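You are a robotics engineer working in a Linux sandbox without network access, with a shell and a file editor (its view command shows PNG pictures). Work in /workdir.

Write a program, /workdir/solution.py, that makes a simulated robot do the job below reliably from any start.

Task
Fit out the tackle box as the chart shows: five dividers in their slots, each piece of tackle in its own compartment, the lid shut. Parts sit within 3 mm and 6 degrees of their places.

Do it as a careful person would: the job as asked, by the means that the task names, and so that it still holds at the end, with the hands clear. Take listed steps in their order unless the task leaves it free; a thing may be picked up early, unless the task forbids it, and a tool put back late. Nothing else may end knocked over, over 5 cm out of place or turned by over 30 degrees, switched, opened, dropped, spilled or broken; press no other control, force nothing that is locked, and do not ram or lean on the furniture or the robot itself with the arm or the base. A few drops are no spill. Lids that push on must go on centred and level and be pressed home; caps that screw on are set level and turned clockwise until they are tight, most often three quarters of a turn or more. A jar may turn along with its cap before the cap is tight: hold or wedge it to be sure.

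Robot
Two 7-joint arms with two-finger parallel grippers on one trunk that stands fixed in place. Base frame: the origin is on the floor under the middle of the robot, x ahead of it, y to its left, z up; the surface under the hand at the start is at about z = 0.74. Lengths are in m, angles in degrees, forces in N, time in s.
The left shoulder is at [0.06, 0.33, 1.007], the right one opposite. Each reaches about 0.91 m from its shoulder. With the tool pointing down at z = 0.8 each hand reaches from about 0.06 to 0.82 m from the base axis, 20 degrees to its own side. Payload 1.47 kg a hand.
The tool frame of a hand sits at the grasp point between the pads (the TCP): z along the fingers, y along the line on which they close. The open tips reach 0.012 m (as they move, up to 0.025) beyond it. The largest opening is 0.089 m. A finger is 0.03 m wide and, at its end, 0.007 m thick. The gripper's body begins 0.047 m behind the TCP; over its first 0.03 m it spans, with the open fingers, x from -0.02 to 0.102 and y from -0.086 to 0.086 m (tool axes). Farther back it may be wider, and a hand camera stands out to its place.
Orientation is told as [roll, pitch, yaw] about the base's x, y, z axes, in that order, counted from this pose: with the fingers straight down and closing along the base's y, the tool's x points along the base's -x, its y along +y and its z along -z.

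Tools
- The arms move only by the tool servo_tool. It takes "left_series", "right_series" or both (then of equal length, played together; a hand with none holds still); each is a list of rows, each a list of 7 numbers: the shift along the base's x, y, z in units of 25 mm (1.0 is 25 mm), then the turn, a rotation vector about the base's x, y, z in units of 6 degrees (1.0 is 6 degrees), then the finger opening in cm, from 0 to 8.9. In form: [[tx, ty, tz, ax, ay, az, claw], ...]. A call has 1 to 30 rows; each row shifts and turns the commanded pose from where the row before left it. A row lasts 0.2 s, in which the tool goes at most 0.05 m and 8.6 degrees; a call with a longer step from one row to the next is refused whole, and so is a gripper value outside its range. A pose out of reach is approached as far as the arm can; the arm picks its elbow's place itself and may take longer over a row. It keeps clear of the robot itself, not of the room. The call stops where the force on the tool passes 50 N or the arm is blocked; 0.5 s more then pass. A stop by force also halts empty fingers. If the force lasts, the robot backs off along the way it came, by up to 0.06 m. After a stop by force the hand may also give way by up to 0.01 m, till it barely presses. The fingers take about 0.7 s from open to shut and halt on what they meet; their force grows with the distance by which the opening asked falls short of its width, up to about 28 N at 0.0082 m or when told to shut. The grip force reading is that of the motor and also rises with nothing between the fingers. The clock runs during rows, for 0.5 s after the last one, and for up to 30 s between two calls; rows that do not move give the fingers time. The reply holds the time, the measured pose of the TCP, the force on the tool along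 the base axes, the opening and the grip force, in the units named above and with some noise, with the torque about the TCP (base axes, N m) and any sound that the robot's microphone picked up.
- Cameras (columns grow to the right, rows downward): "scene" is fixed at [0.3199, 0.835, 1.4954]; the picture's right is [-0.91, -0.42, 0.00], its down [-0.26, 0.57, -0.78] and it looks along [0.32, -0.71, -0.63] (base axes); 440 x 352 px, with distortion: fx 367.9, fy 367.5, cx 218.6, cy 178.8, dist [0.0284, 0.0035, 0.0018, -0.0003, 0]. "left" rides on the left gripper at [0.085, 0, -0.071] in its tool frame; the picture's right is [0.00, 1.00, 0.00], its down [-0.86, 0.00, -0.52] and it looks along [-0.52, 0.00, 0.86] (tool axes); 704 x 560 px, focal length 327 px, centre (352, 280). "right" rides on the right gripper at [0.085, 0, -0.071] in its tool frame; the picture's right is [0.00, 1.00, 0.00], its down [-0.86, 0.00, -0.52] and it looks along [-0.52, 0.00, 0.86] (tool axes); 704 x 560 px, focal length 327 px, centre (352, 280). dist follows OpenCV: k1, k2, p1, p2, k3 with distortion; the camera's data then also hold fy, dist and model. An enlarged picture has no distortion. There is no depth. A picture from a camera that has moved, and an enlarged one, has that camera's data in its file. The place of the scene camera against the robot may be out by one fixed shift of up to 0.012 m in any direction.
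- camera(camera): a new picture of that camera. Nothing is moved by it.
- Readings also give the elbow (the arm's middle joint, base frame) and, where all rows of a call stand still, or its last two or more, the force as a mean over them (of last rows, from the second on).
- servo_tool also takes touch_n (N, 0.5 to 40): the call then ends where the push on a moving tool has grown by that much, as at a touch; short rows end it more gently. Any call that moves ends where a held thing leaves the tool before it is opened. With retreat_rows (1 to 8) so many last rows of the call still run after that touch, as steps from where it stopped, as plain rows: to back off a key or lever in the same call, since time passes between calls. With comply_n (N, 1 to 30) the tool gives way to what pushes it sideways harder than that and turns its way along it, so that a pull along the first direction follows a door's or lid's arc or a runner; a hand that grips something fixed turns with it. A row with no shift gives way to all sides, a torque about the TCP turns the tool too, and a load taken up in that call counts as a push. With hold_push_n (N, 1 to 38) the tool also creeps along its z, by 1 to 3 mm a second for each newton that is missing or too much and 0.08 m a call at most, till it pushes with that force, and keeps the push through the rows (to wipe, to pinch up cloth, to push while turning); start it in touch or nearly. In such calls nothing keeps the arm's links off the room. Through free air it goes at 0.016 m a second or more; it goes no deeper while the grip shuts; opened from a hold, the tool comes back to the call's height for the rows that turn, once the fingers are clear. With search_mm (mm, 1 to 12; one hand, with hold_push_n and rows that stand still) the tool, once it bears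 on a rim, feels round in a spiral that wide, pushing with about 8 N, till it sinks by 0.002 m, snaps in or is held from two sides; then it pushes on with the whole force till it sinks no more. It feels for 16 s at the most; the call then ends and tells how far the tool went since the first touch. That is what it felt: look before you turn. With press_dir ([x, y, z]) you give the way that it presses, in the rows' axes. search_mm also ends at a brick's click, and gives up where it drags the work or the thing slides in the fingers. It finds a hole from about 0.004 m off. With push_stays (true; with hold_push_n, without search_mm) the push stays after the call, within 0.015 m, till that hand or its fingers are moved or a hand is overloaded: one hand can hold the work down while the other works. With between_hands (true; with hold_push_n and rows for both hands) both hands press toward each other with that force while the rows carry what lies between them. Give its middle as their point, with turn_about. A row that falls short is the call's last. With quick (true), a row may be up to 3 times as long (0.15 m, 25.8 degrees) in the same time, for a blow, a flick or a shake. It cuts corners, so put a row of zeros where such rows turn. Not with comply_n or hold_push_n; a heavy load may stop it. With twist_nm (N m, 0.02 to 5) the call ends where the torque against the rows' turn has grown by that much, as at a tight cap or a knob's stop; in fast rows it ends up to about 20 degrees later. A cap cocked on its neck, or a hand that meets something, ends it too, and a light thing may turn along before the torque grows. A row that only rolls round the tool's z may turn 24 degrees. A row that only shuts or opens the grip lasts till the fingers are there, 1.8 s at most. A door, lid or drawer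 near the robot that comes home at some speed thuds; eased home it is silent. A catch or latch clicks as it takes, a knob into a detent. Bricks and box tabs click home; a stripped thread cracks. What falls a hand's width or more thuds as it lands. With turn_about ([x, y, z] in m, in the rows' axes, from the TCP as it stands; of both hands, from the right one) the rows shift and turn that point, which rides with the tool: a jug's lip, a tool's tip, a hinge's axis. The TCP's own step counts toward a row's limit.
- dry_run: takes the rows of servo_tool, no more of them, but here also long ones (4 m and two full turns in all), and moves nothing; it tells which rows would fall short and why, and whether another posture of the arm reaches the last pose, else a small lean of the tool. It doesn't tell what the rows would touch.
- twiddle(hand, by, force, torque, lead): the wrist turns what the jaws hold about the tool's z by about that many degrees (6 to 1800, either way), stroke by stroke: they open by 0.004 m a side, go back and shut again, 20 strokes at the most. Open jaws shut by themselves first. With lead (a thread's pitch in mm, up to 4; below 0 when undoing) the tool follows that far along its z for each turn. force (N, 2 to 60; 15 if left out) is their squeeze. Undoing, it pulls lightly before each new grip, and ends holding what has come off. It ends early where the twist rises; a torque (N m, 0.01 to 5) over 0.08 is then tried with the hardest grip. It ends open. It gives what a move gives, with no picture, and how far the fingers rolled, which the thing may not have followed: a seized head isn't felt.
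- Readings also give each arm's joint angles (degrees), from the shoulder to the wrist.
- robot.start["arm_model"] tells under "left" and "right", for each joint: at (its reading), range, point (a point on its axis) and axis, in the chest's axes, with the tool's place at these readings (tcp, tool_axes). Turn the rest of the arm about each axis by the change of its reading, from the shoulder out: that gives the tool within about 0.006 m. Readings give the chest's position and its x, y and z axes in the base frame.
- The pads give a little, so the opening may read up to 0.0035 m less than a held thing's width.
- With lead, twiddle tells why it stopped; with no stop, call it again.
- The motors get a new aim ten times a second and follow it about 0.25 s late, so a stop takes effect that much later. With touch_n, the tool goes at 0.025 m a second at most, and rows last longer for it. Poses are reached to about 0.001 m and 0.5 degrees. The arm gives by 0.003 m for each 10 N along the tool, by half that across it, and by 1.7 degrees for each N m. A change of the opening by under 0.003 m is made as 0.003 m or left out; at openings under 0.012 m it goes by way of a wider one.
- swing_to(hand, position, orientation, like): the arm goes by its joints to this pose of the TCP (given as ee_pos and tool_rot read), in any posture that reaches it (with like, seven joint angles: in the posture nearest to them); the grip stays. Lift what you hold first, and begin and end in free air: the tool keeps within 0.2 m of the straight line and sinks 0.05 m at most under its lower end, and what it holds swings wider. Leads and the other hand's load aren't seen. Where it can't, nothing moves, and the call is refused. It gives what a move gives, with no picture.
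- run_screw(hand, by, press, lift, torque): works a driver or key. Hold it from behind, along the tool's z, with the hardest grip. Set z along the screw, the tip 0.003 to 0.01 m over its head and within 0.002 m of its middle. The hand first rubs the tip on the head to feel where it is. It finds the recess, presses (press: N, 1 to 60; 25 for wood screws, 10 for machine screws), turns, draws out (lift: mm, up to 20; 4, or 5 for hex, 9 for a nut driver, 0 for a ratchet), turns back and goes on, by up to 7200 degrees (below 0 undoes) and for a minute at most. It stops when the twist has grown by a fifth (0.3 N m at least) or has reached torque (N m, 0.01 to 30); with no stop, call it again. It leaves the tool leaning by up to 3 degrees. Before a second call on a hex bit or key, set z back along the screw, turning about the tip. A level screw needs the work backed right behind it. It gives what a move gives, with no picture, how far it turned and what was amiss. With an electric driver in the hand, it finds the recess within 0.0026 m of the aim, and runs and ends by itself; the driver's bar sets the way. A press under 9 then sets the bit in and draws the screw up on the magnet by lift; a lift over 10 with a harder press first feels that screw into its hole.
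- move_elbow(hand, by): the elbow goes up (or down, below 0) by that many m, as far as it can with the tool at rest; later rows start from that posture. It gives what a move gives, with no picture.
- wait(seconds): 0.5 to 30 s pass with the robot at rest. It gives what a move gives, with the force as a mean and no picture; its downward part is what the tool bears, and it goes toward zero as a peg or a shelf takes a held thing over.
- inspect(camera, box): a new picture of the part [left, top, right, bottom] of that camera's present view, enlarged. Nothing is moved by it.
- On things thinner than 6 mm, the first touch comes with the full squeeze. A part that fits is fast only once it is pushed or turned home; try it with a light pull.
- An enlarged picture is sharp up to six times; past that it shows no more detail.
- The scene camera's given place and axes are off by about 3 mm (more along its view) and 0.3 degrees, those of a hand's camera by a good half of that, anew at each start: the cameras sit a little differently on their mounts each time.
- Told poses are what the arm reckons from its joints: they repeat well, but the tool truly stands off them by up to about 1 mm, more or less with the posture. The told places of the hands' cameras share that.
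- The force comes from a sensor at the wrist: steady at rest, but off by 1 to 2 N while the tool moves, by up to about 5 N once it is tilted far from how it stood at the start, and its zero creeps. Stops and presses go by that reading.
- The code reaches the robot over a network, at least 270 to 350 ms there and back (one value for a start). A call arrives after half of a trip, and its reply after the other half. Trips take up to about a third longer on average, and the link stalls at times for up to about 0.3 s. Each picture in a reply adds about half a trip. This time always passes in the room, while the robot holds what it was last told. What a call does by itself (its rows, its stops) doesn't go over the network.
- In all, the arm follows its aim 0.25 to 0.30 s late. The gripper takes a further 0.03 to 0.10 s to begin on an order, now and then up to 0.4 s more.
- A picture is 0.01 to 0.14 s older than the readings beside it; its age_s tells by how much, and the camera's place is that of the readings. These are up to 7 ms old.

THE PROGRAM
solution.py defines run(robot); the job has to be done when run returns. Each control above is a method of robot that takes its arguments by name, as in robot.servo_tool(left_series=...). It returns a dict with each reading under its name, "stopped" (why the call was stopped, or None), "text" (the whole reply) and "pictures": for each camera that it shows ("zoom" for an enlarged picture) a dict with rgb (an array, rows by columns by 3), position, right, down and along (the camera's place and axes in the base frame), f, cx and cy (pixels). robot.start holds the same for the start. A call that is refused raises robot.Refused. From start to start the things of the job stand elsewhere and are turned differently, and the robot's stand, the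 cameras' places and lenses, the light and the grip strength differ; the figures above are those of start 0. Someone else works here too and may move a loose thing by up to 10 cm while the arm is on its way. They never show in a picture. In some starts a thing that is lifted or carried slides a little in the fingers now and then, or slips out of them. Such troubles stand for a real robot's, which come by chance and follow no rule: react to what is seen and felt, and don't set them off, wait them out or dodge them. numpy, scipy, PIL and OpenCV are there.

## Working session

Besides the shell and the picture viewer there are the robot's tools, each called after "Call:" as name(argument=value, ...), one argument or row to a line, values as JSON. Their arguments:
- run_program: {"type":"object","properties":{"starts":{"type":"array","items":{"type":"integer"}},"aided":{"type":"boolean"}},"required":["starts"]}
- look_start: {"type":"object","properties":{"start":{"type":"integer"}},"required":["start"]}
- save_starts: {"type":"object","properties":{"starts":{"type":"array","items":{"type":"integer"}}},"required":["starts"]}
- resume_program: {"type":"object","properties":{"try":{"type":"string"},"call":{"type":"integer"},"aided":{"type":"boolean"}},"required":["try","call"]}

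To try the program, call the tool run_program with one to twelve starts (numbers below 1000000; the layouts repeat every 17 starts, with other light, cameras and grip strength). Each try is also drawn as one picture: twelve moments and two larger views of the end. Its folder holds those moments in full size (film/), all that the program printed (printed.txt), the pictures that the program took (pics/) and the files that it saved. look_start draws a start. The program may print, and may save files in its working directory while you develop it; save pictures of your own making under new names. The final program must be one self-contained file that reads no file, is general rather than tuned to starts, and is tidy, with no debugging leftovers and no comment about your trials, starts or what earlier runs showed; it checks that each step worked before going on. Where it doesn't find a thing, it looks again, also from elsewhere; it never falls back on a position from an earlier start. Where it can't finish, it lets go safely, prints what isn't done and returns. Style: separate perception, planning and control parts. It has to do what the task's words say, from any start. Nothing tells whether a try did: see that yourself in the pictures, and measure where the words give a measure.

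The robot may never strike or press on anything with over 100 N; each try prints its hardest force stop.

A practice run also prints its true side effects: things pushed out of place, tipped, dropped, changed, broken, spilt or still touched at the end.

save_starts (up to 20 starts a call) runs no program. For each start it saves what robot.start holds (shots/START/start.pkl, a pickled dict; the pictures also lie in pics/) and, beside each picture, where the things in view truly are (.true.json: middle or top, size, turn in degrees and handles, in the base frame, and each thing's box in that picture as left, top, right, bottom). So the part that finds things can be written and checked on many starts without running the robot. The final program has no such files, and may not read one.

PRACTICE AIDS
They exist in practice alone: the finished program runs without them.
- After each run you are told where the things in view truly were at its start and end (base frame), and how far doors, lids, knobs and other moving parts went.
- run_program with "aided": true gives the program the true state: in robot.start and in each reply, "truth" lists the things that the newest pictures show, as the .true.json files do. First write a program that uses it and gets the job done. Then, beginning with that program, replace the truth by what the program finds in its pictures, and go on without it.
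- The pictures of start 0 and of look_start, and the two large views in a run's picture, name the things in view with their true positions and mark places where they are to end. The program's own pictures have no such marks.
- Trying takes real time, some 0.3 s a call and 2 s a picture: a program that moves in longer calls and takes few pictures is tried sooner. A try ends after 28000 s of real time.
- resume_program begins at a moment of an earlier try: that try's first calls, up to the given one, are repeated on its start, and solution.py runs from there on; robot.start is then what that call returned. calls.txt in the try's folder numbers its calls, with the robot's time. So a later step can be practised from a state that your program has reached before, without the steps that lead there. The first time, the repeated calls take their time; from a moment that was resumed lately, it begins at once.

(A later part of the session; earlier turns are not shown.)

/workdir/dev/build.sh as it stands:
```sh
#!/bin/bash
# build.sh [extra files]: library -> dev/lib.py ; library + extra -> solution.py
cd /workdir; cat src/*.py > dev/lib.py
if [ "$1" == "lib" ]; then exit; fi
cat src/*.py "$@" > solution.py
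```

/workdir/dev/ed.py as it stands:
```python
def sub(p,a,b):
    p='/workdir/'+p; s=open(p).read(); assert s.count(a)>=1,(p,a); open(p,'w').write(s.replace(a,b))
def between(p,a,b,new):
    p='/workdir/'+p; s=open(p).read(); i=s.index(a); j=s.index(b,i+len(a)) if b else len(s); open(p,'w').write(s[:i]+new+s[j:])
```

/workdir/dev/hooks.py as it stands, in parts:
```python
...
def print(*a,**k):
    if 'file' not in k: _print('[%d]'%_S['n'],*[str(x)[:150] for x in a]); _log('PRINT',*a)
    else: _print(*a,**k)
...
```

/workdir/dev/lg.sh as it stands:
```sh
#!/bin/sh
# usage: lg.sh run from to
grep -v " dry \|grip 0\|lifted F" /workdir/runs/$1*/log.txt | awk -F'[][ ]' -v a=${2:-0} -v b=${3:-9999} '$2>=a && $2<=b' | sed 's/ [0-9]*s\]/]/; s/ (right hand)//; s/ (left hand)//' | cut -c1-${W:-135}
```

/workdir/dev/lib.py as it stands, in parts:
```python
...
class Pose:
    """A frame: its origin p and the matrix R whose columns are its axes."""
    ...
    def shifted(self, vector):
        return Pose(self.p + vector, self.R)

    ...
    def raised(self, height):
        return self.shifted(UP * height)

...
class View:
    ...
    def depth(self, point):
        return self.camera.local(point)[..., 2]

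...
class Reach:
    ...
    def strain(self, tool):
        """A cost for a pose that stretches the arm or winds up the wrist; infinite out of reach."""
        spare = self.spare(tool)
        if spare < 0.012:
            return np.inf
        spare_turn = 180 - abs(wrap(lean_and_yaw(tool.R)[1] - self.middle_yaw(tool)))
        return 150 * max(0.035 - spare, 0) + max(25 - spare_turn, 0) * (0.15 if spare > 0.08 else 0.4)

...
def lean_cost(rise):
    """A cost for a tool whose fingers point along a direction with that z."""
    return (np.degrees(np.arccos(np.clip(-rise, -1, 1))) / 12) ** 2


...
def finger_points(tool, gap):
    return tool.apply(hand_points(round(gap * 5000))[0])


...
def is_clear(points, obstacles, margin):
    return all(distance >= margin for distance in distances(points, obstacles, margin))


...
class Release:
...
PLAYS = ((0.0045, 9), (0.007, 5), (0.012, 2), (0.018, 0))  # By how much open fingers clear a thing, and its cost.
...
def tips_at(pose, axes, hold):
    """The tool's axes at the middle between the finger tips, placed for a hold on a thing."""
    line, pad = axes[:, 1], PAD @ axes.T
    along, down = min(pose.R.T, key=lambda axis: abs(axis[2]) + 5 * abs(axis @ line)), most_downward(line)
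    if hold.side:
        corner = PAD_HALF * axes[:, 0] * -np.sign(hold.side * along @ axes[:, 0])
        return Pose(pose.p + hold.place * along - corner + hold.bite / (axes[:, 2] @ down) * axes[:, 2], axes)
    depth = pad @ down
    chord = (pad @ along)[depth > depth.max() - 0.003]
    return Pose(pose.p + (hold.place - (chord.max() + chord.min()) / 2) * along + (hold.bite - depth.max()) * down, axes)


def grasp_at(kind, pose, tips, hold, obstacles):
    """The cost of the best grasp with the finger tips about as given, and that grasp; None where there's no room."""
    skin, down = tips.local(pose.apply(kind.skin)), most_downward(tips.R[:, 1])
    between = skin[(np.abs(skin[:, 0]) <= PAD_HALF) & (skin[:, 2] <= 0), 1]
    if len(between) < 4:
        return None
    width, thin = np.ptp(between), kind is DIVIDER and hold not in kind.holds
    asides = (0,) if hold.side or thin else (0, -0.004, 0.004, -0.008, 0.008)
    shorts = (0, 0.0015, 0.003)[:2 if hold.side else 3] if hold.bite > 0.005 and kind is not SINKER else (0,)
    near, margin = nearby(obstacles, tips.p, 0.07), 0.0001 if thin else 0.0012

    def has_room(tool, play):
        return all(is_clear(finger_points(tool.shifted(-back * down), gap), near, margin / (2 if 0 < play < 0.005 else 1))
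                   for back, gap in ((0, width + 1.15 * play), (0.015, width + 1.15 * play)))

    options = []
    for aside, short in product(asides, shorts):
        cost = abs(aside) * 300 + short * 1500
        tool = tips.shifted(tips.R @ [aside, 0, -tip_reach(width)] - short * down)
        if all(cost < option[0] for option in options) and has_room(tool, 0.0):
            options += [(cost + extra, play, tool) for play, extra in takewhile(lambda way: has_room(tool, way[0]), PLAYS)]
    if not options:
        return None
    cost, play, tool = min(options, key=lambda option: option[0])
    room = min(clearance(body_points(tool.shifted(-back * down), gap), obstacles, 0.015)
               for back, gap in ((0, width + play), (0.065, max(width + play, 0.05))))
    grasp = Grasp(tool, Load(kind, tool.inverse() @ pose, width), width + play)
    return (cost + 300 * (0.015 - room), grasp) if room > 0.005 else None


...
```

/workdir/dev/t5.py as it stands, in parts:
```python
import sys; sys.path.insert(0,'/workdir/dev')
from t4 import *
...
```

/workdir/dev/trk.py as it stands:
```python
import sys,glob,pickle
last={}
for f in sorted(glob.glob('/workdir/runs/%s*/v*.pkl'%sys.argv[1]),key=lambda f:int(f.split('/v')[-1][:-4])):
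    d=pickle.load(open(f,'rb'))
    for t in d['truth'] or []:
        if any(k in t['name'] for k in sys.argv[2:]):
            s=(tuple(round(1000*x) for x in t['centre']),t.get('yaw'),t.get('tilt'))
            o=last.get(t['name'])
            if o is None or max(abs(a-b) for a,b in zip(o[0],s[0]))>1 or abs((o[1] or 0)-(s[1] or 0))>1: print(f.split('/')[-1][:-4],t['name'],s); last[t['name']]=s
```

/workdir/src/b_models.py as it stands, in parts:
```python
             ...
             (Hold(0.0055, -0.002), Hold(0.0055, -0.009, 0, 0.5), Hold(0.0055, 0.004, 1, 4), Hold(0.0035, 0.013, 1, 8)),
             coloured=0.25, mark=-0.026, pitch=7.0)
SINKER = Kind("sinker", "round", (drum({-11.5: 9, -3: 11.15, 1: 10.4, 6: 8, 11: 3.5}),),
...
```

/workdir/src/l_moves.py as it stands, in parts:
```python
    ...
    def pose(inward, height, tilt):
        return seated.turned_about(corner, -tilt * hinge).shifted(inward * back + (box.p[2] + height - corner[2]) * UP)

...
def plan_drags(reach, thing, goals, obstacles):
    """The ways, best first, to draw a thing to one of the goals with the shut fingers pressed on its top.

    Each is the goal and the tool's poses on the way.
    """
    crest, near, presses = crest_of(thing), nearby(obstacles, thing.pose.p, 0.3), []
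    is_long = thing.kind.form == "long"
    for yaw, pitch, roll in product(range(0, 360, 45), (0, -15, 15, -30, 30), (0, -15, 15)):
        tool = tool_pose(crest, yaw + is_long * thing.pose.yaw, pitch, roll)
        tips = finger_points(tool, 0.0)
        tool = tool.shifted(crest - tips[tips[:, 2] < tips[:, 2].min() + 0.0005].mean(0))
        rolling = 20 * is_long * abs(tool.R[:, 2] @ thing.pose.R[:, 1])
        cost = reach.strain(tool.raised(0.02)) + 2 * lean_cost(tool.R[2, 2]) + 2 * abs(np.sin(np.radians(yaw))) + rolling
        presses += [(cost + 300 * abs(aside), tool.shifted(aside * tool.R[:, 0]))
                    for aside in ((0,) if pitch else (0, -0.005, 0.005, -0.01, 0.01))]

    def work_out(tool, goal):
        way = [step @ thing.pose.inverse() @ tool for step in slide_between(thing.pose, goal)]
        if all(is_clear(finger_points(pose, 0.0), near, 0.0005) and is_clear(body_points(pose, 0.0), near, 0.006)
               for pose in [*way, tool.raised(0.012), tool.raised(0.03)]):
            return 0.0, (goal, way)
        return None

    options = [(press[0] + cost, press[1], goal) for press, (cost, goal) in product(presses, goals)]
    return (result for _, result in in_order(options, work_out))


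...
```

```bash
cd /workdir && sed -i 's/coloured=0.25, mark=-0.026/coloured=0.18, mark=-0.026/' src/b_models.py && cat src/d_box.py src/f_chart.py; awk 'length>120 {print FILENAME": "FNR": "length}' src/*.py; cat > dev/unused.py <<'E'
import ast,re,glob
src=''.join(open(f).read() for f in sorted(glob.glob('/workdir/src/*.py'))); t=ast.parse(src); names=set()
for n in ast.walk(t):
    if isinstance(n,(ast.FunctionDef,ast.ClassDef)): names.add(n.name)
    if isinstance(n,(ast.Import,ast.ImportFrom)): names|={(a.asname or a.name) for a in n.names}
for n in t.body:
    if isinstance(n,ast.Assign):
        for x in ast.walk(n.targets[0]):
            if isinstance(x,ast.Name): names.add(x.id)
for n in ast.walk(t):
    if isinstance(n,ast.ClassDef):
        for b in n.body:
            if isinstance(b,ast.AnnAssign): names.add(b.target.id)
print('unused',[n for n in names if len(re.findall(r'\b%s\b'%n,src))<2 and not n.startswith('__')])
for f in ast.walk(t):
    if isinstance(f,ast.FunctionDef):
        st={x.id for x in ast.walk(f) if isinstance(x,ast.Name) and isinstance(x.ctx,ast.Store)}|{a.arg for a in f.args.args}
        ld={x.id for x in ast.walk(f) if isinstance(x,ast.Name) and isinstance(x.ctx,ast.Load)}
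        if st-ld-{'_','self'}: print(f.name,st-ld-{'_','self'})
E
python3 dev/unused.py
```

```text
# ---- The box ---------------------------------------------------------------------------------------------------------

def rim_stations():
    """Points on the middle lines of the walls' tops, clear of the ribs, and the directions across those lines."""
    long_walls = grid(lane_x(np.arange(LANES + 1) - 0.5), slot_y(np.arange(SLOTS + 1) + 0.5), [-0.008, 0.008])
    end_walls = grid(lane_x(np.arange(LANES)), np.array([-1, 1]) * (BOX_HALF[1] - WALL / 2), [-0.016, 0, 0.016])
    points = [(x, y + along, 0) for x, y, along in long_walls] + [(x + along, y, 0) for x, y, along in end_walls]
    across = [(1, 0, 0)] * len(long_walls) + [(0, 1, 0)] * len(end_walls)
    return np.array(points, float), np.array(across, float)


RIM_POINTS, RIM_ACROSS = rim_stations()


def box_green(view):
    return view.colour((60, 170), (0.12, 0.75), (0.08, 1))


def rim_brightness(view):
    """An image in which the walls' tops stand out from both the walls' sides and the wood around."""
    return view.rgb[..., 1] - 0.45 * view.rgb[..., 0]


def search_box(view, middle, reach, yaws, cell=0.0015):
    """The pose near a given middle at which the pattern of the walls' tops fits the picture best."""
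    brightness, green = np.log(np.maximum(rim_brightness(view), 0.02)), box_green(view)
    steps = np.arange(-reach - 0.13, reach + 0.13, cell)
    plane = np.pad(grid(steps, steps), ((0, 0), (0, 1))).reshape(len(steps), len(steps), 3)
    wall, size = round(WALL / cell), np.round(2 * BOX_HALF / cell).astype(int)
    best = (-np.inf, None)
    for yaw in yaws:
        points = level_pose(*middle[:2], RIM_Z, yaw).apply(plane)
        level, inside = view.sample(brightness, points), view.sample(green, points)
        score = 0.15 * ndimage.uniform_filter(inside, size)
        for axis, walls in enumerate((np.unique(RIM_POINTS[RIM_ACROSS[:, k] > 0, k]) for k in (0, 1))):
            ridge = level - (np.roll(level, wall, axis) + np.roll(level, -wall, axis)) / 2
            lines = ndimage.uniform_filter1d(np.clip(ridge, -0.3, 0.3) * inside, size[1 - axis], 1 - axis)
            score = score + sum(np.roll(lines, -round(offset / cell), axis) for offset in walls) / len(walls)
        score[np.abs(plane).max(-1) > reach] = -np.inf
        index = np.unravel_index(score.argmax(), score.shape)
        if score[index] > best[0]:
            best = (score[index], Pose(points[index], spin(yaw)))
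    return best[1]


def measure_rim(view, box, reach):
    """Which rim stations are found within reach of where they are expected, and at which pixels."""
    step, half = 0.0001, round(WALL / 2 / 0.0001)
    offsets = np.arange(-reach - WALL, reach + WALL + step / 2, step)
    along = RIM_ACROSS[:, [1, 0, 2]]
    points = (RIM_POINTS[:, None, None] + RIM_ACROSS[:, None, None] * offsets[:, None, None]
              + along[:, None, None] * np.linspace(-0.004, 0.004, 7)[:, None])
    profile = view.sample(rim_brightness(view), box.apply(points), np.nan).mean(2)
    slope = ndimage.gaussian_filter1d(profile, 2, axis=1, order=1)
    response = np.nan_to_num(slope[:, half:-3 * half] - slope[:, 3 * half:-half])
    peak = response.argmax(1)
    found = box.apply(RIM_POINTS + RIM_ACROSS * offsets[2 * half + peak][:, None])
    good = (peak > 0) & (peak < response.shape[1] - 1) & (response.max(1) > 0.002) & np.isfinite(profile).all(1)
    return good & (view.sample(box_green(view), found) > 0.5), view.project(found)


def rim_misfit(view, box, good, pixels):
    """How far, in mm, the found stations lie off the walls of a box at that pose."""
    return 1000 * ((box.local(view.on_level(pixels, box.p[2])) - RIM_POINTS) * RIM_ACROSS).sum(1)[good]


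def outline_agrees(view, box):
    """Whether the green ends at each of the box's sides; its walls alone also fit when a whole lane off."""
    body = Block.spanning((*-BOX_HALF, -BOX_HEIGHT), (*BOX_HALF, 0), box).grown(0.002)
    ground = view.colour((0, 45), (0, 0.54), (0.12, 1)) | view.colour((0, 360), (0, 0.08), (0.3, 1))
    green = box_green(view) & (view.sat > 0.2)
    lines = [(-0.003, 0.0), (0.0, -0.016), (0.005, -BOX_HEIGHT), *((out, 0.0) for out in (0.005, 0.015, 0.03, 0.045))]
    for axis, sign, (out, height) in product((0, 1), (-1, 1), lines):
        points = grid([sign * (BOX_HALF[axis] + out)], np.linspace(-0.95, 0.95, 24) * BOX_HALF[1 - axis], [height])
        points = box.apply(points[:, [axis, 1 - axis, 2]])
        shown = ~view.hidden(view.project(points), view.depth(points))
        if out > 0:
            shown &= body.entry(view.camera.p, points - view.camera.p) == np.inf
        if shown.sum() > 4 and view.sample(green if out > 0 else ground, points[shown]).mean() > 0.7:
            return False
    return True


def fit_box(view, guess):
    """The box's pose refined from a close guess, or None where too little of the rim agrees."""
    values = np.array([*guess.p * 1000, guess.yaw])

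    def pose(v):
        return level_pose(*v[:3] / 1000, v[3])

    for reach in (0.004, 0.002, 0.001):
        good, pixels = measure_rim(view, pose(values), reach)
        if good.sum() < 12:
            return None
        values = least_squares(lambda v: np.append(rim_misfit(view, pose(v), good, pixels), (v[2] - RIM_Z * 1000) / 10),
                               values, loss="cauchy", f_scale=reach * 250).x
    agree = RIM_POINTS[good][np.abs(rim_misfit(view, pose(values), good, pixels)) < 0.5]
    at_ends = np.abs(agree[:, 1]) > BOX_HALF[1] - WALL
    if len(agree) < 22 or at_ends.sum() < 3 or len(np.unique(agree[~at_ends, 0])) < 3:
        return None
    return pose(values) if outline_agrees(view, pose(values)) else None


def find_box(view):
    """The box's pose from the whole picture, or None."""
    mask = cv2.morphologyEx((box_green(view) & (view.sat > 0.2)).astype(np.uint8), cv2.MORPH_OPEN, np.ones((7, 7)))
    _, _, stats, middles = cv2.connectedComponentsWithStats(mask)
    for index in 1 + np.argsort(-stats[1:, cv2.CC_STAT_AREA])[:2]:
        rough = search_box(view, view.on_level(middles[index], RIM_Z - 0.01), 0.09, np.arange(-45, 46, 2.0))
        for lanes in (0, 1, -1):
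            box = fit_box(view, rough.shifted(lanes * LANE_PITCH * rough.R[:, 0]))
            if box is not None:
                return box
    return None


def follow_box(view, last):
    """The box's pose in a view, looked for first where it was last; None if it isn't seen."""
    return (fit_box(view, last) or fit_box(view, search_box(view, last.p, 0.015, last.yaw + np.arange(-4, 5, 2.0)))
            or find_box(view))


def rims_agree(views, box):
    return all((np.abs(rim_misfit(view, box, *measure_rim(view, box, 0.001))) < 0.5).sum() >= 20 for view in views)


def calibrate_mount(views, boxes):
    """The camera's mount error that makes several views of the box agree, and the box's pose."""
    measured = [measure_rim(view, box, 0.001) for view, box in zip(views, boxes)]

    def unpack(v):
        return Pose(v[:3] / 1000, turn(v[3:6])), level_pose(v[6] / 1000, v[7] / 1000, RIM_Z, v[8])

    def misfit(v):
        error, box = unpack(v)
        for view in views:
            view.camera = view.told @ error
        parts = [rim_misfit(view, box, *found) for view, found in zip(views, measured)]
        return np.concatenate(parts + [v[:3] / 10, v[3:6] * 2])

    start = np.array([0, 0, 0, 0, 0, 0, *boxes[0].p[:2] * 1000, boxes[0].yaw])
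    rough = least_squares(misfit, start, loss="soft_l1", f_scale=0.5).x
    return unpack(least_squares(misfit, rough, loss="cauchy", f_scale=0.4).x)


# ---- The chart -------------------------------------------------------------------------------------------------------

PALE_GREEN = ((60, 130), (0.08, 0.42), (0.3, 1))


@dataclass(frozen=True)
class Compartment:
    """The part of a lane between two slots; head is +1 where the thing in it points to the left, else -1."""
    lane: int
    left: int
    right: int
    head: int = 1

    @property
    def ends(self):
        return np.array([slot_y(self.right) + DIVIDER.half[1] * (self.right <= SLOTS),
                         slot_y(self.left) - DIVIDER.half[1] * (self.left > 0)])

    @property
    def middle(self):
        return np.array([lane_x(self.lane), self.ends.mean(), 0.0])

    @property
    def half(self):
        return np.array([LANE_PITCH - WALL, np.ptp(self.ends)]) / 2


@dataclass(frozen=True, eq=False)
class Chart:
    """What the chart asks for, and the room that it takes up."""
    slots: list
    compartments: dict
    block: Block


def drawing_corners(view):
    """The corners of each pale green four-sided drawing in the picture."""
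    green = cv2.morphologyEx(view.colour(*PALE_GREEN).astype(np.uint8), cv2.MORPH_OPEN, disc(1))
    for contour in cv2.findContours(cv2.morphologyEx(green, cv2.MORPH_CLOSE, disc(5)), cv2.RETR_EXTERNAL,
                                    cv2.CHAIN_APPROX_NONE)[0]:
        hull = cv2.convexHull(contour)
        corners = cv2.approxPolyDP(hull, 0.03 * cv2.arcLength(hull, True), True)[:, 0]
        if len(corners) == 4 and cv2.contourArea(contour) > max(5000, 0.7 * cv2.contourArea(hull)):
            yield sharpen_corners(corners.astype(float), contour[:, 0].astype(float))


def sharpen_corners(corners, contour):
    """Where the lines meet that fit the contour along each of the four sides."""
    lines = []
    for start, end in zip(corners, np.roll(corners, -1, 0)):
        offsets = np.abs((contour - start) @ (unit(end - start)[::-1] * [1, -1]))
        *along, x, y = cv2.fitLine(contour[offsets < 4].astype(np.float32), cv2.DIST_HUBER, 0, 0.01, 0.01)[:, 0]
        lines.append(np.cross([x, y, 1], [x + along[0], y + along[1], 1]))
    meetings = np.cross(np.roll(lines, 1, 0), lines)
    return meetings[:, :2] / meetings[:, 2:]


def read_drawing(view, corners):
    """The slots and compartments in a drawing whose corners are front right, front left, back left, back right."""
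    outline = (BOX_HALF - WALL) * [[-1, -1], [-1, 1], [1, 1], [1, -1]]
    to_picture = cv2.getPerspectiveTransform(outline.astype(np.float32), corners.astype(np.float32))

    def shown(mask, middle, half):
        points = grid(*(np.arange(m - h, m + h, 0.0005) for m, h in zip(middle, half)))
        columns, rows = cv2.perspectiveTransform(points[None], to_picture)[0].T
        return points, ndimage.map_coordinates(mask.astype(np.uint8), [rows, columns], order=0) > 0

    def solid(mask):
        return cv2.morphologyEx(mask.astype(np.uint8), cv2.MORPH_OPEN, disc(2))

    yellow = view.colour((30, 55), (0.5, 1), (0.3, 1))
    if shown(yellow, (-BOX_HALF[0] - 0.006, 0), (0.006, 0.015))[1].mean() < 0.25:
        return None
    slots = [(lane, slot) for lane in range(LANES) for slot in range(1, SLOTS + 1)
             if shown(yellow, (lane_x(lane), slot_y(slot)), (0.018, 0.005))[1].mean() > 0.12]
    cells = []
    for lane in range(LANES):
        ends = [0, *(slot for row, slot in slots if row == lane), SLOTS + 1]
        cells += [Compartment(lane, left, right) for left, right in zip(ends, ends[1:])]
    paper = view.colour(*PALE_GREEN) & (cv2.fillConvexPoly(np.zeros(view.val.shape), corners.astype(np.int32), 1) > 0)
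    white = (view.val > 0.8 * np.median(view.val[paper])) & (view.sat < 0.2) & ~view.colour(
        (50, 140), (0.6 * np.median(view.sat[paper]), 1))
    grey = (view.val < 0.75 * np.median(view.val[paper])) & (view.sat < 0.25) & ~paper
    inks = [solid({FLOAT: white, SINKER: grey}.get(kind, view.colour(*kind.colour))) for kind in TACKLE]
    areas = np.array([[shown(ink, cell.middle[:2], cell.half - 0.002)[1].sum() for cell in cells] for ink in inks])
    kinds, places = linear_sum_assignment(-np.sqrt(areas))
    if len(kinds) < len(TACKLE) or areas[kinds, places].min() < 150:
        return None
    compartments = {}
    for kind, ink, cell in zip(TACKLE, inks, (cells[place] for place in places)):
        points, body = shown(ink, cell.middle[:2], cell.half - 0.002)
        if kind is FLOAT:
            sign = -shown(view.colour(*kind.colour), cell.middle[:2], cell.half - 0.002)[1].astype(float)
        elif kind is POPPER:
            sign = shown(solid(white), cell.middle[:2], cell.half - 0.002)[1]
        else:
            shade = shown(view.val < 0.6 * np.median(view.val[ink > 0]), cell.middle[:2], cell.half - 0.002)[1]
            spread = (points - points[body].mean(0)) / points[body].std(0)
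            sign = shade & (np.linalg.norm(spread, axis=1) < 1.7)
        leftward = (sign * (points[:, 1] - points[body, 1].mean())).sum()
        compartments[kind] = replace(cell, head=1 if leftward >= 0 else -1)
    return slots, compartments


def chart_block(view, corners):
    """The room that the chart and its stand take up."""
    outline = np.pad(DRAWING_HALF * [[-1, -1], [-1, 1], [1, 1], [1, -1]], ((0, 0), (0, 1)))
    _, rotation, position = cv2.solvePnP(outline, (corners - view.centre) / view.focal, np.eye(3), None,
                                         flags=cv2.SOLVEPNP_IPPE)
    sheet = view.camera @ Pose(position[:, 0], cv2.Rodrigues(rotation)[0])
    return Block.spanning((-0.15, -0.205, 0.003), (0.165, 0.205, -0.03), sheet)


def read_chart(view):
    """The chart, or None where the view doesn't show all of it clearly."""
    for corners in drawing_corners(view):
        sides = np.linspace(corners, np.roll(corners, 1, 0), 12).reshape(-1, 2)
        if view.hidden(sides + 0.03 * (sides - corners.mean(0)), 0.2).any():
            continue
        if cv2.contourArea(corners.astype(np.float32), oriented=True) < 0:
            corners = corners[::-1]
        for turned in (np.roll(corners, steps, 0) for steps in range(4)):
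            reading = read_drawing(view, turned)
            if reading and len(reading[0]) == DIVIDER_COUNT:
                return Chart(*reading, chart_block(view, turned))
    return None
src/k_scene.py: 270: 121
src/k_scene.py: 285: 122
src/k_scene.py: 293: 123
src/l_moves.py: 93: 121
unused ['run']
```

```bash
cd /workdir && python3 - <<'E'
import sys; sys.path.insert(0,'/workdir/dev')
from ed import *
sub('src/k_scene.py','''    return Pose(pose.p + (hold.place - (chord.max() + chord.min()) / 2) * along + (hold.bite - depth.max()) * down, axes)
''','''    middle = (chord.max() + chord.min()) / 2
    return Pose(pose.p + (hold.place - middle) * along + (hold.bite - depth.max()) * down, axes)
''')
sub('src/k_scene.py','''        return all(is_clear(finger_points(tool.shifted(-back * down), gap), near, margin / (2 if 0 < play < 0.005 else 1))
                   for back, gap in ((0, width + 1.15 * play), (0.015, width + 1.15 * play)))
''','''        return all(is_clear(finger_points(tool.shifted(-back * down), width + 1.15 * play), near,
                            margin / 2 if 0 < play < 0.005 else margin) for back in (0, 0.015))
''')
sub('src/k_scene.py','''            options += [(cost + extra, play, tool) for play, extra in takewhile(lambda way: has_room(tool, way[0]), PLAYS)]
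''','''            plays = takewhile(lambda way: has_room(tool, way[0]), PLAYS)
            options += [(cost + extra, play, tool) for play, extra in plays]
''')
sub('src/l_moves.py','''        rolling = 20 * is_long * abs(tool.R[:, 2] @ thing.pose.R[:, 1])
        cost = reach.strain(tool.raised(0.02)) + 2 * lean_cost(tool.R[2, 2]) + 2 * abs(np.sin(np.radians(yaw))) + rolling
''','''        askew = 2 * abs(np.sin(np.radians(yaw))) + 20 * is_long * abs(tool.R[:, 2] @ thing.pose.R[:, 1])
        cost = reach.strain(tool.raised(0.02)) + 2 * lean_cost(tool.R[2, 2]) + askew
''')
E
awk 'length>120 {print FILENAME": "FNR": "length}' src/*.py; cat dev/x34.py; dev/build.sh dev/hooks.py
```

```text
# injected drops
import random as _rnd, zlib as _z
_D=dict(n=0,at=None,rng=None,P=0.3,MAX=4)
def _armed(r,s,h,t,g): pass
def _arm(s,h,t,g):
    if _D['rng'] is None: _D['rng']=_rnd.Random(_z.crc32(s.rig.left.first_picture['rgb'].tobytes())+_D.get('salt',0))
    rng=_D['rng']; _D['at']=None
    if _D['n']<_D['MAX'] and rng.random()<_D['P'] and not _D.get('just'): _D['at']=rng.choice([0,1,1,1,2]); _D['just']=True
    else: _D['just']=False
_wrap(Handler,'pick',None,_arm)
_play=Hand.play
def _p(self,poses,gaps,**o):
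    if self.load is not None and _D['at'] is not None and len(poses)>2 and not o:
        if _D['at']==0:
            k=_D['rng'].randrange(len(poses)//2 if self.pose.p[2]<.8 else 0,len(poses)); _D['at']=None; _D['n']+=1
            print('DROP',self.load.kind.name,'at',_v((poses[k]@self.load.pose).p*1000))
            poses=list(poses[:k+3]); poses+=[poses[-1]]*5; gaps=[0.]*k+[self.load.width+.012]*3+[0.]*20
            _play(self,poses,gaps[:len(poses)]); return 'dropped'
        _D['at']-=1
    return _play(self,poses,gaps,**o)
Hand.play=_p
```

Call:
run_program(
  starts=[45,49,35,37],
  aided=true,
)

```text
start 45: the program ran to its end; ended at 2399 s after 1099 calls; force stops 0; side effects: kit beads on the floor; picture: runs/036_start45/film.png
truly, at the start (base frame, m): tackle box middle [0.638, -0.003, 0.758], turned -93.0 degrees; yellow divider middle [0.605, 0.333, 0.767], turned -91.0 degrees; yellow divider middle [0.604, 0.293, 0.767], turned -91.0 degrees; yellow divider middle [0.604, 0.253, 0.767], turned -91.0 degrees; yellow divider middle [0.603, 0.213, 0.767], turned -91.0 degrees; yellow divider middle [0.602, 0.173, 0.767], turned -91.0 degrees; green minnow lure middle [0.463, -0.209, 0.748], turned 131.0 degrees; pink pencil lure middle [0.614, -0.234, 0.76], turned -96.0 degrees; orange crank lure middle [0.591, -0.351, 0.76], turned -96.0 degrees; red popper lure middle [0.763, -0.297, 0.748], turned -96.0 degrees; bell sinker middle [0.644, -0.358, 0.763], turned -96.0 degrees; purple bead tub middle [0.448, -0.291, 0.751], turned -151.0 degrees; white float middle [0.486, -0.133, 0.748], turned 177.0 degrees; blue leader spool middle [0.736, -0.415, 0.758], turned 115.0 degrees; tackle board middle [0.633, -0.286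, 0.75], turned -96.0 degrees; tackle box lid middle [0.772, -0.009, 0.847], turned to 125.0 degrees (shut 0.0, open 125.0)
truly, at the end (base frame, m): tackle box middle [0.632, -0.007, 0.758], turned -93.0 degrees; yellow divider middle [0.628, -0.082, 0.759], turned -93.0 degrees; yellow divider middle [0.582, 0.071, 0.759], turned -93.0 degrees; yellow divider middle [0.634, 0.031, 0.759], turned -93.0 degrees; yellow divider middle [0.686, -0.01, 0.759], turned 86.0 degrees; yellow divider middle [0.576, -0.041, 0.759], turned 87.0 degrees; green minnow lure middle [0.69, 0.049, 0.752], turned -97.0 degrees; pink pencil lure middle [0.682, -0.067, 0.752], turned -93.0 degrees; orange crank lure middle [0.637, 0.068, 0.752], turned -95.0 degrees; red popper lure middle [0.631, -0.026, 0.752], turned -94.0 degrees; bell sinker middle [0.627, -0.103, 0.755], turned 145.0 degrees; white float middle [0.579, 0.019, 0.752], turned -95.0 degrees; blue leader spool middle [0.574, -0.08, 0.752], turned 101.0 degrees; divider board middle [0.603, 0.246, 0.75], turned -91.0 degrees; tackle board middle [0.633, -0.286, 0.75], turned -96.0 degrees
truly, parts that move: tackle box lid turns from 0 (shut) to 125 (open) degrees: 125 at the start, 125 to 125 on the way, 125 at the end
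[54] Setback: the divider slipped out.
[67] drag divider True 4 621,121,856 y180 l0 5s
[77] Setback: the divider has moved.
[88] Setback: the divider has moved.
[97] Setback: the divider has moved.
[111] Setback: the fingers were blocked at the divider.
[123] Setback: the divider has moved.
[132] Setback: the divider has moved.
[157] Setback: the divider has moved.
[167] Setback: the divider has moved.
[176] Setback: the divider has moved.
[207] set down divider 500,10,741
[228] set down divider 500,0,756
[248] Setback: the divider slipped out.
[271] set down divider 501,-0,757
[444] drag pencil True 1 684,-67,838 y-3 l0 5s
[537] Setback: the bead tub slipped out.
[604] Setback: the bead tub wasn't found.
[642] drag float True 21 579,12,838 y-93 l0 7s
[657] drag float True 11 579,11,838 y87 l0 8s
[672] drag float True 22 578,19,839 y-48 l0 6s
[686] drag float True 23 577,-6,838 y86 l0 9s
[701] Setback: the fingers missed the float.
[722] Setback: the leader spool slipped out.
[732] Setback: the leader spool has moved.
[801] drag popper True 7 762,-282,831 y119 l0 10s
[888] Setback: the bead tub wasn't found.
[903] set down leader spool 490,-10,748
[1033] Setback: the bead tub wasn't found.
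[1088] Setback: the bead tub wasn't found.
END min 1,2,1 y-4 t0 | pen -1,-0,1 y0 t0 | cra 1,-1,1 y-2 t0 | pop -0,-0,1 y-1 t0 | sin 0,-1,0 t0 | flo -0,4,0 y-2 t19 | lea -0,0,1 t180 lid [125.0]
[1099] Not done: the bead tub; the lid.
calls 1099 t 2398.5 real 1299

start 49: the program ran to its end; ended at 1079 s after 544 calls; force stops 0; side effects: none; picture: runs/036_start49/film.png
truly, at the start (base frame, m): tackle box middle [0.631, -0.041, 0.758], turned -110.0 degrees; yellow divider middle [0.615, 0.3, 0.767], turned -90.0 degrees; yellow divider middle [0.615, 0.26, 0.767], turned -90.0 degrees; yellow divider middle [0.615, 0.22, 0.767], turned -90.0 degrees; yellow divider middle [0.615, 0.18, 0.767], turned -90.0 degrees; yellow divider middle [0.615, 0.14, 0.767], turned -90.0 degrees; green minnow lure middle [0.479, -0.428, 0.748], turned -90.0 degrees; pink pencil lure middle [0.59, -0.285, 0.76], turned -90.0 degrees; orange crank lure middle [0.58, -0.404, 0.76], turned -90.0 degrees; red popper lure middle [0.746, -0.366, 0.748], turned 95.0 degrees; bell sinker middle [0.633, -0.405, 0.763], turned -90.0 degrees; purple bead tub middle [0.464, -0.145, 0.751], turned -125.0 degrees; white float middle [0.776, -0.233, 0.748], turned -29.0 degrees; blue leader spool middle [0.53, -0.335, 0.76], turned -128.0 degrees; divider board middle [0.615, 0.22, 0.75], turned -90.0 degrees; tackle box lid middle [0.758, -0.087, 0.847], turned to 125.0 degrees (shut 0.0, open 125.0)
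truly, at the end (base frame, m): tackle box middle [0.629, -0.041, 0.758], turned -110.0 degrees; yellow divider middle [0.605, 0.048, 0.759], turned -110.0 degrees; yellow divider middle [0.643, -0.006, 0.759], turned -110.0 degrees; yellow divider middle [0.68, -0.061, 0.759], turned 70.0 degrees; yellow divider middle [0.566, -0.058, 0.759], turned -110.0 degrees; yellow divider middle [0.604, -0.113, 0.759], turned -110.0 degrees; green minnow lure middle [0.701, -0.006, 0.752], turned -113.0 degrees; pink pencil lure middle [0.662, -0.111, 0.752], turned -111.0 degrees; orange crank lure middle [0.656, 0.029, 0.752], turned -112.0 degrees; red popper lure middle [0.625, -0.057, 0.752], turned -111.0 degrees; purple bead tub middle [0.609, 0.066, 0.755], turned 79.0 degrees; white float middle [0.584, -0.005, 0.752], turned -112.0 degrees; blue leader spool middle [0.552, -0.095, 0.752], turned 32.0 degrees; tackle board middle [0.615, -0.335, 0.75], turned -90.0 degrees; divider board middle [0.615, 0.222, 0.75], turned -90.0 degrees
truly, parts that move: tackle box lid turns from 0 (shut) to 125 (open) degrees: 125 at the start, -0 to 125 on the way, -0 at the end
[73] Setback: the divider slipped out.
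[87] Setback: the divider slipped out.
[126] Setback: the divider can't be put down as it sits in the fingers.
[131] set down divider 500,10,756
[423] drag popper True 7 746,-384,833 y-120 l0 8s
[438] Setback: the popper slipped out.
[482] set down float 500,-0,748
END min 2,0,1 y-3 t0 | pen 1,3,1 y-1 t0 | cra 1,-1,1 y-2 t0 | pop 2,2,1 y-1 t180 | bea -1,-1,1 t0 | flo -1,-0,0 y-2 t19 | lea 0,-1,1 t0 lid [-0.0]
[544] The tackle box is fitted out and shut.
calls 544 t 1078.5 real 549

start 35: the program ran to its end; ended at 920 s after 478 calls; force stops 0; side effects: none; picture: runs/036_start35/film.png
truly, at the start (base frame, m): tackle box middle [0.592, -0.021, 0.758], turned -90.0 degrees; yellow divider middle [0.565, 0.3, 0.767], turned -90.0 degrees; yellow divider middle [0.565, 0.26, 0.767], turned -90.0 degrees; yellow divider middle [0.565, 0.22, 0.767], turned -90.0 degrees; yellow divider middle [0.565, 0.18, 0.767], turned -90.0 degrees; yellow divider middle [0.565, 0.14, 0.767], turned -90.0 degrees; green minnow lure middle [0.432, -0.373, 0.748], turned -76.0 degrees; pink pencil lure middle [0.54, -0.285, 0.76], turned -90.0 degrees; orange crank lure middle [0.53, -0.404, 0.76], turned -90.0 degrees; red popper lure middle [0.522, -0.494, 0.748], turned 38.0 degrees; bell sinker middle [0.583, -0.405, 0.763], turned -90.0 degrees; purple bead tub middle [0.405, -0.122, 0.751], turned -123.0 degrees; white float middle [0.703, -0.292, 0.749], turned -170.0 degrees; blue leader spool middle [0.68, -0.417, 0.758], turned 121.0 degrees; tackle box lid middle [0.727, -0.021, 0.847], turned to 125.0 degrees (shut 0.0, open 125.0); tackle board middle [0.565, -0.335, 0.75], turned -90.0 degrees
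truly, at the end (base frame, m): tackle box middle [0.589, -0.023, 0.758], turned -91.0 degrees; yellow divider middle [0.537, 0.053, 0.759], turned -91.0 degrees; yellow divider middle [0.59, 0.015, 0.759], turned -91.0 degrees; yellow divider middle [0.644, -0.024, 0.759], turned 89.0 degrees; yellow divider middle [0.535, -0.06, 0.759], turned -91.0 degrees; yellow divider middle [0.588, -0.099, 0.759], turned -91.0 degrees; green minnow lure middle [0.645, 0.034, 0.752], turned -93.0 degrees; pink pencil lure middle [0.643, -0.082, 0.752], turned -90.0 degrees; orange crank lure middle [0.591, 0.052, 0.752], turned -92.0 degrees; red popper lure middle [0.589, -0.039, 0.752], turned -90.0 degrees; bell sinker middle [0.588, -0.118, 0.755], turned -98.0 degrees; purple bead tub middle [0.536, 0.073, 0.755], turned -171.0 degrees; white float middle [0.536, -0.003, 0.752], turned -92.0 degrees; blue leader spool middle [0.535, -0.099, 0.752], turned 127.0 degrees; tackle board middle [0.565, -0.335, 0.75], turned -90.0 degrees; divider board middle [0.565, 0.219, 0.75], turned -90.0 degrees
truly, parts that move: tackle box lid turns from 0 (shut) to 125 (open) degrees: 125 at the start, -0 to 125 on the way, -0 at the end
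[194] drag pencil True 1 641,-82,836 y0 l0 5s
[272] drag popper True 1 589,-24,837 y90 l0 8s
[408] set down minnow 450,-29,748
END min 1,1,1 y-2 t0 | pen 1,-1,1 y1 t0 | cra 1,-1,1 y-1 t0 | pop 0,3,1 y1 t0 | bea -1,0,1 t0 | flo 1,0,0 y-1 t19 | lea 1,-1,1 t0 lid [-0.0]
[478] The tackle box is fitted out and shut.
calls 478 t 920.1 real 510

start 37: the program ran to its end; ended at 962 s after 491 calls; force stops 0; side effects: none; picture: runs/036_start37/film.png
truly, at the start (base frame, m): tackle box middle [0.54, 0.051, 0.758], turned -77.0 degrees; yellow divider middle [0.514, 0.399, 0.767], turned -85.0 degrees; yellow divider middle [0.518, 0.359, 0.767], turned -85.0 degrees; yellow divider middle [0.521, 0.319, 0.767], turned -85.0 degrees; yellow divider middle [0.524, 0.279, 0.767], turned -85.0 degrees; yellow divider middle [0.528, 0.239, 0.767], turned -85.0 degrees; green minnow lure middle [0.646, -0.149, 0.748], turned -78.0 degrees; pink pencil lure middle [0.49, -0.185, 0.76], turned -90.0 degrees; orange crank lure middle [0.48, -0.304, 0.76], turned -90.0 degrees; red popper lure middle [0.414, -0.217, 0.76], turned -168.0 degrees; bell sinker middle [0.533, -0.305, 0.763], turned -90.0 degrees; purple bead tub middle [0.655, -0.228, 0.751], turned 74.0 degrees; white float middle [0.372, -0.096, 0.748], turned 59.0 degrees; blue leader spool middle [0.633, -0.306, 0.757], turned 167.0 degrees; divider board middle [0.521, 0.319, 0.75], turned -85.0 degrees; tackle box lid middle [0.671, 0.08, 0.847], turned to 125.0 degrees (shut 0.0, open 125.0)
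truly, at the end (base frame, m): tackle box middle [0.532, 0.048, 0.758], turned -78.0 degrees; yellow divider middle [0.464, 0.11, 0.759], turned -78.0 degrees; yellow divider middle [0.524, 0.084, 0.759], turned -78.0 degrees; yellow divider middle [0.585, 0.059, 0.759], turned 102.0 degrees; yellow divider middle [0.487, -0.001, 0.759], turned -78.0 degrees; yellow divider middle [0.548, -0.026, 0.759], turned -78.0 degrees; green minnow lure middle [0.572, 0.117, 0.752], turned -77.0 degrees; pink pencil lure middle [0.601, 0.006, 0.752], turned -81.0 degrees; orange crank lure middle [0.517, 0.121, 0.752], turned -79.0 degrees; red popper lure middle [0.536, 0.031, 0.752], turned -79.0 degrees; purple bead tub middle [0.46, 0.129, 0.755], turned -3.0 degrees; white float middle [0.473, 0.056, 0.752], turned -80.0 degrees; blue leader spool middle [0.496, -0.037, 0.752], turned -178.0 degrees; divider board middle [0.522, 0.31, 0.75], turned -86.0 degrees; tackle board middle [0.515, -0.235, 0.75], turned -90.0 degrees
truly, parts that move: tackle box lid turns from 0 (shut) to 125 (open) degrees: 125 at the start, -0 to 125 on the way, -0 at the end
[74] Setback: the divider slipped out.
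[88] Setback: the divider slipped out.
[163] Setback: the divider slipped out.
[297] drag crank True 1 516,122,837 y103 l0 6s
END min -1,2,1 y1 t0 | pen 5,2,1 y-3 t0 | cra 1,-2,1 y-1 t0 | pop 0,1,1 y-1 t0 | bea 0,-1,1 t0 | flo -2,1,0 y-2 t19 | lea 1,0,1 t0 lid [-0.0]
[491] The tackle box is fitted out and shut.
calls 491 t 961.6 real 488
```

```bash
cd /workdir && W=190 dev/lg.sh 036_start45 41 275; python3 dev/trk.py 036_start45 tub | head
```

```text
[43] survey right False min 0.89 pen 0.88 cra 0.88 pop 0.88 sin 0.77 bea 0.87 flo 0.81 lea 0.73 board 634,-286,746 rack 605,252,746
[47] choose divider 9s left 603,172,793 y179 l8 open 21/3.0 -> 634,-77,784 y177 l8 drop 0 shift 0
[49] confirm True m0.82 err -0,-1,1 yaw -0 tilt 0/0
[54]   reply ['stopped in row 6: the held thing left the tool; the commanded pose is now the measured one']
[54] PRINT Setback: the divider slipped out.
[60] inspect True divider m0.58 err 2,-8,21 yaw -20 tilt 16/90  [57, 60]
[60] choose divider 0s None
[60] choose divider 0s None
[60] choose divider 0s None
[67] PRINT drag divider True 4 621,121,856 y180 l0 5s
[73] inspect True divider m0.70 err 0,-5,0 yaw -4 tilt 90/90  [70, 73]
[73] choose divider 0s None
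[73] choose divider 0s None
[73] choose divider 0s None
[77] PRINT Setback: the divider has moved.
[83] inspect True divider m0.89 err 1,4,1 yaw -1 tilt 90/90  [80, 83]
[83] choose divider 0s None
[83] choose divider 0s None
[86] choose divider 4s left 601,136,765 y-90 l8 open 68/50.0 -> 499,10,766 y177 l8 drop 2 shift 0
[88] confirm False m0.89 err 1,4,1 yaw -1 tilt 90/90
[88] PRINT Setback: the divider has moved.
[94] inspect True divider m0.70 err 0,-5,0 yaw -2 tilt 90/90  [91, 94]
[94] choose divider 0s None
[94] choose divider 0s None
[94] choose divider 0s None
[97] PRINT Setback: the divider has moved.
[103] inspect True divider m0.74 err 3,-1,12 yaw -1 tilt 90/90  [100, 103]
[103] choose divider 0s None
[103] choose divider 1s None
[104] choose divider 1s left 603,132,775 y90 l0 open 68/50.0 -> 500,10,764 y-3 l0 drop 2 shift 0
[106] confirm True m0.77 err 3,-2,12 yaw -2 tilt 90/90
[109]   reply ["stopped in row 5: the force on the tool changed by as much as was asked; the commanded pose now lies on the row's li
[111] PRINT Setback: the fingers were blocked at the divider.
[117] inspect True divider m0.66 err 1,-3,17 yaw 6 tilt 24/90  [114, 117]
[121] choose divider 4s left 604,140,780 y-170 l22 open 8/3.0 -> 635,-79,783 y177 l7 drop 0 shift 0
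[123] confirm False m0.66 err 1,-3,17 yaw 6 tilt 24/90
[123] PRINT Setback: the divider has moved.
[129] inspect True divider m0.63 err -1,-3,14 yaw 4 tilt 30/90  [126, 129]
[130] choose divider 1s left 597,146,783 y18 l52 open 15/3.0 -> 632,-79,791 y-3 l47 drop 0 shift 0
[132] confirm False m0.63 err -1,-3,14 yaw 4 tilt 30/90
[132] PRINT Setback: the divider has moved.
[137]   reply ['left hand out of reach, approached as far as the arm can: row 7 (row 7: joint 6 at its end (1 is at the shoulder); short by 0.02
[140]   reply ['left hand out of reach, approached as far as the arm can: row 1 (row 1: joint 6 at its end (1 is at the shoulder); short by 0.02
[142] unwound left -21,-30,-2,139,-1,70,-163
[148] survey left False div 0.87 div 0.88 div 0.84 div 0.85 div 0.91 board 634,-286,746 rack 604,249,746
[154] inspect True divider m0.86 err 0,2,1 yaw -3 tilt 90/90  [151, 154]
[154] choose divider 0s None
[154] choose divider 0s None
[154] choose divider 1s None
[157] PRINT Setback: the divider has moved.
[163] inspect True divider m0.85 err 0,-4,1 yaw -2 tilt 90/90  [160, 163]
[163] choose divider 0s None
[163] choose divider 0s None
[163] choose divider 0s None
[167] PRINT Setback: the divider has moved.
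[173] inspect True divider m0.86 err -4,-2,12 yaw -3 tilt 90/90  [170, 173]
[173] choose divider 0s None
[173] choose divider 2s None
[174] choose divider 1s left 596,131,775 y-92 l0 open 68/50.0 -> 500,10,764 y177 l0 drop 2 shift 0
[176] confirm False m0.86 err -4,-2,12 yaw -3 tilt 90/90
[176] PRINT Setback: the divider has moved.
[187] survey left False div 0.86 div 0.87 div 0.86 div 0.82 div 0.91 board 634,-286,746 rack 604,249,746
[193] inspect True divider m0.88 err 1,4,1 yaw -2 tilt 90/90  [190, 193]
[193] choose divider 0s None
[193] choose divider 0s None
[195] unwound left -21,-29,-2,139,-1,71,-162
[196] choose divider 3s left 601,143,767 y89 l45 open 68/50.0 -> 495,10,768 y177 l45 drop 2 shift 0
[198] confirm True m0.82 err 1,4,1 yaw -3 tilt 90/90
[203] picked gap 0.05
[205] let go 495,10,769 y177 l45 drop 2 F [-0.4, -0.3, -0.3]
[207] PRINT set down divider 500,10,741
[213] inspect True divider m0.92 err 0,-1,1 yaw -51 tilt 90/90  [210, 213]
[213] choose divider 1s None
[216] unwound left -21,-29,-2,139,-1,70,-163
[217] choose divider 4s left 487,10,766 y177 l52 open 68/50.0 -> 476,1,774 y-3 l38 drop 0 shift 0
[219] confirm True m0.88 err -0,-1,1 yaw -52 tilt 90/90
[224] picked gap 0.05
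[226]   reply ["stopped in row 6: the force on the tool changed by as much as was asked; the commanded pose now lies on the row's li
[226] let go 476,2,773 y-3 l38 drop 0 F [-0.5, -0.5, 0.1]
[228] PRINT set down divider 500,0,756
[234] inspect True divider m0.83 err 1,-1,2 yaw 1 tilt 4/0  [231, 234]
[236] unwound left -22,-29,-1,139,-1,70,-162
[240] choose divider 6s left 502,0,782 y-92 l9 open 21/3.0 -> 637,-80,785 y177 l5 drop 0 shift 0
[243] confirm True m0.72 err 1,-1,2 yaw 1 tilt 4/0
[248]   reply ['stopped in row 6: the held thing left the tool; the commanded pose is now the measured one']
[248] PRINT Setback: the divider slipped out.
[255] inspect True divider m0.92 err 1,-1,1 yaw -20 tilt 90/90  [251, 255]
[255] choose divider 1s None
[257] unwound left -22,-29,-1,139,-1,71,-163
[260] choose divider 6s left 462,-13,766 y178 l52 open 68/50.0 -> 476,1,774 y-3 l38 drop 0 shift 0
[262] confirm True m0.92 err 1,-1,1 yaw -20 tilt 90/90
[267] picked gap 0.05
[269]   reply ["stopped in row 6: the force on the tool changed by as much as was asked; the commanded pose now lies on the row's li
[269] let go 476,1,775 y-3 l38 drop 0 F [-1.0, -0.4, 0.3]
[271] PRINT set down divider 501,-0,757
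v006 purple bead tub ((448, -291, 751), -151.0, 0)
v540 purple bead tub ((-73, -314, 11), 169.0, 0)
```

```bash
cd /workdir && W=190 dev/lg.sh 036_start45 522 745; grep -n -E '^(53[0-9])' runs/036_start45/calls.txt | cut -c1-400
```

```text
[527] inspect True bead tub m0.88 err -0,0,0 yaw 0 tilt 0/0  [524, 527]
[529] unwound right -22,-29,-1,139,-1,71,-163
[530] choose bead tub 3s right 448,-291,782 y-105 l0 open 44/26.0 -> 586,92,797 y87 l0 drop 10 shift 0
[532] confirm True m0.89 err -0,1,0 yaw 0 tilt 0/0
[537]   reply ['stopped in row 5: the held thing left the tool; the commanded pose is now the measured one']
[537] PRINT Setback: the bead tub slipped out.
[550] inspect False bead tub m0.00 err 521,24,741 yaw 0 tilt 0/0  []
[560] survey right False  board 633,-286,746 rack 602,247,746
[576] survey left False  board 633,-286,746 rack 604,245,746
[590] survey right True  board 634,-286,746 rack 604,245,746
[604] survey left True  board 634,-286,746 rack 604,245,746
[604] PRINT Setback: the bead tub wasn't found.
[610] inspect True float m0.74 err -2,0,-0 yaw 0 tilt 7/19  [607, 610]
[614] choose float 3s right 482,-133,767 y177 l0 open 36/17.6 -> 581,13,771 y-93 l0 drop 0 shift 0
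[616] confirm True m0.73 err -1,1,-0 yaw -0 tilt 7/19
[621] picked gap 0.0181
[625] in_hand True err 0,0,0 yaw -1 tilt 7/18 moved 0.0mm 0.0deg gap 0.0181
[626] let go 579,14,771 y-93 l0 drop 0 F [-0.1, 1.1, 0.8]
[634] inspect True float m0.66 err -2,-21,1 yaw 179 tilt 3/19 OFF -1,-21 y-180 [631, 634]
[634] choose float 2s None
[634] choose float 2s None
[634] choose float 2s None
[634] choose float 2s None
[640]   reply ["stopped in row 8: the force on the tool changed by as much as was asked; the commanded pose now lies on the row's l
[642] PRINT drag float True 21 579,12,838 y-93 l0 7s
[648] inspect True float m0.64 err 0,-19,-1 yaw -175 tilt 7/19 OFF 1,-17 y-174 [645, 648]
[648] choose float 2s None
[648] choose float 2s None
[648] choose float 2s None
[648] choose float 2s None
[655]   reply ["stopped in row 8: the force on the tool changed by as much as was asked; the commanded pose now lies on the row's l
[657] PRINT drag float True 11 579,11,838 y87 l0 8s
[664] inspect True float m0.75 err -4,-16,0 yaw -178 tilt 0/19 OFF -1,-15 y176 [660, 664]
[664] choose float 2s None
[664] choose float 2s None
[664] choose float 2s None
[664] choose float 2s None
[670]   reply ["stopped in row 8: the force on the tool changed by as much as was asked; the commanded pose now lies on the row's l
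[672] PRINT drag float True 22 578,19,839 y-48 l0 6s
[678] inspect True float m0.62 err -3,-15,2 yaw 179 tilt 6/19 OFF -1,-14 y175 [675, 678]
[678] choose float 2s None
[678] choose float 2s None
[678] choose float 2s None
[678] choose float 2s None
[684]   reply ["stopped in row 8: the force on the tool changed by as much as was asked; the commanded pose now lies on the row's l
[686] PRINT drag float True 23 577,-6,838 y86 l0 9s
[692] inspect True float m0.67 err -3,-19,-1 yaw 180 tilt 7/19 OFF -1,-18 y178 [689, 692]
[693] choose float 3s right 575,-20,770 y85 l0 open 17/12.1 -> 580,36,771 y-93 l0 drop 0 shift 0
[695] confirm True m0.72 err -3,-18,-1 yaw -180 tilt 7/19
[701] PRINT Setback: the fingers missed the float.
[707] inspect True float m0.72 err -1,-1,-1 yaw 1 tilt 7/19 OFF -1,2 y-1 [704, 707]
[713] inspect True leader spool m0.90 err 0,1,-0 yaw 0 tilt 31/31  [710, 713]
[714] choose leader spool 1s right 737,-414,779 y163 l1 open 60/42.0 -> 566,-77,776 y177 l24 drop 2 shift 0
[716] confirm True m0.91 err 1,1,-0 yaw 0 tilt 31/31
[721] picked gap 0.042
[722]   reply ['stopped in row 6: the held thing left the tool; the commanded pose is now the measured one']
[722] PRINT Setback: the leader spool slipped out.
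[728] inspect True leader spool m0.84 err 0,-2,1 yaw 0 tilt 56/90  [725, 728]
[729] choose leader spool 1s right 615,-307,797 y-59 l24 open 60/42.0 -> 563,-77,781 y-3 l25 drop 3 shift 0
[732] confirm False m0.84 err 0,-2,1 yaw 0 tilt 56/90
[732] PRINT Setback: the leader spool has moved.
[745] inspect False leader spool m0.84 err -0,-2,0 yaw 0 tilt 56/90  []
530:530 1097.0 s dry_run
531:531 1100.6 s servo_tool
532:532 1100.9 s camera
533:533 1102.6 s servo_tool
534:534 1105.0 s servo_tool
535:535 1107.3 s servo_tool
536:536 1108.8 s servo_tool
537:537 1110.3 s servo_tool
538:538 1110.7 s dry_run
539:539 1112.2 s servo_tool
```

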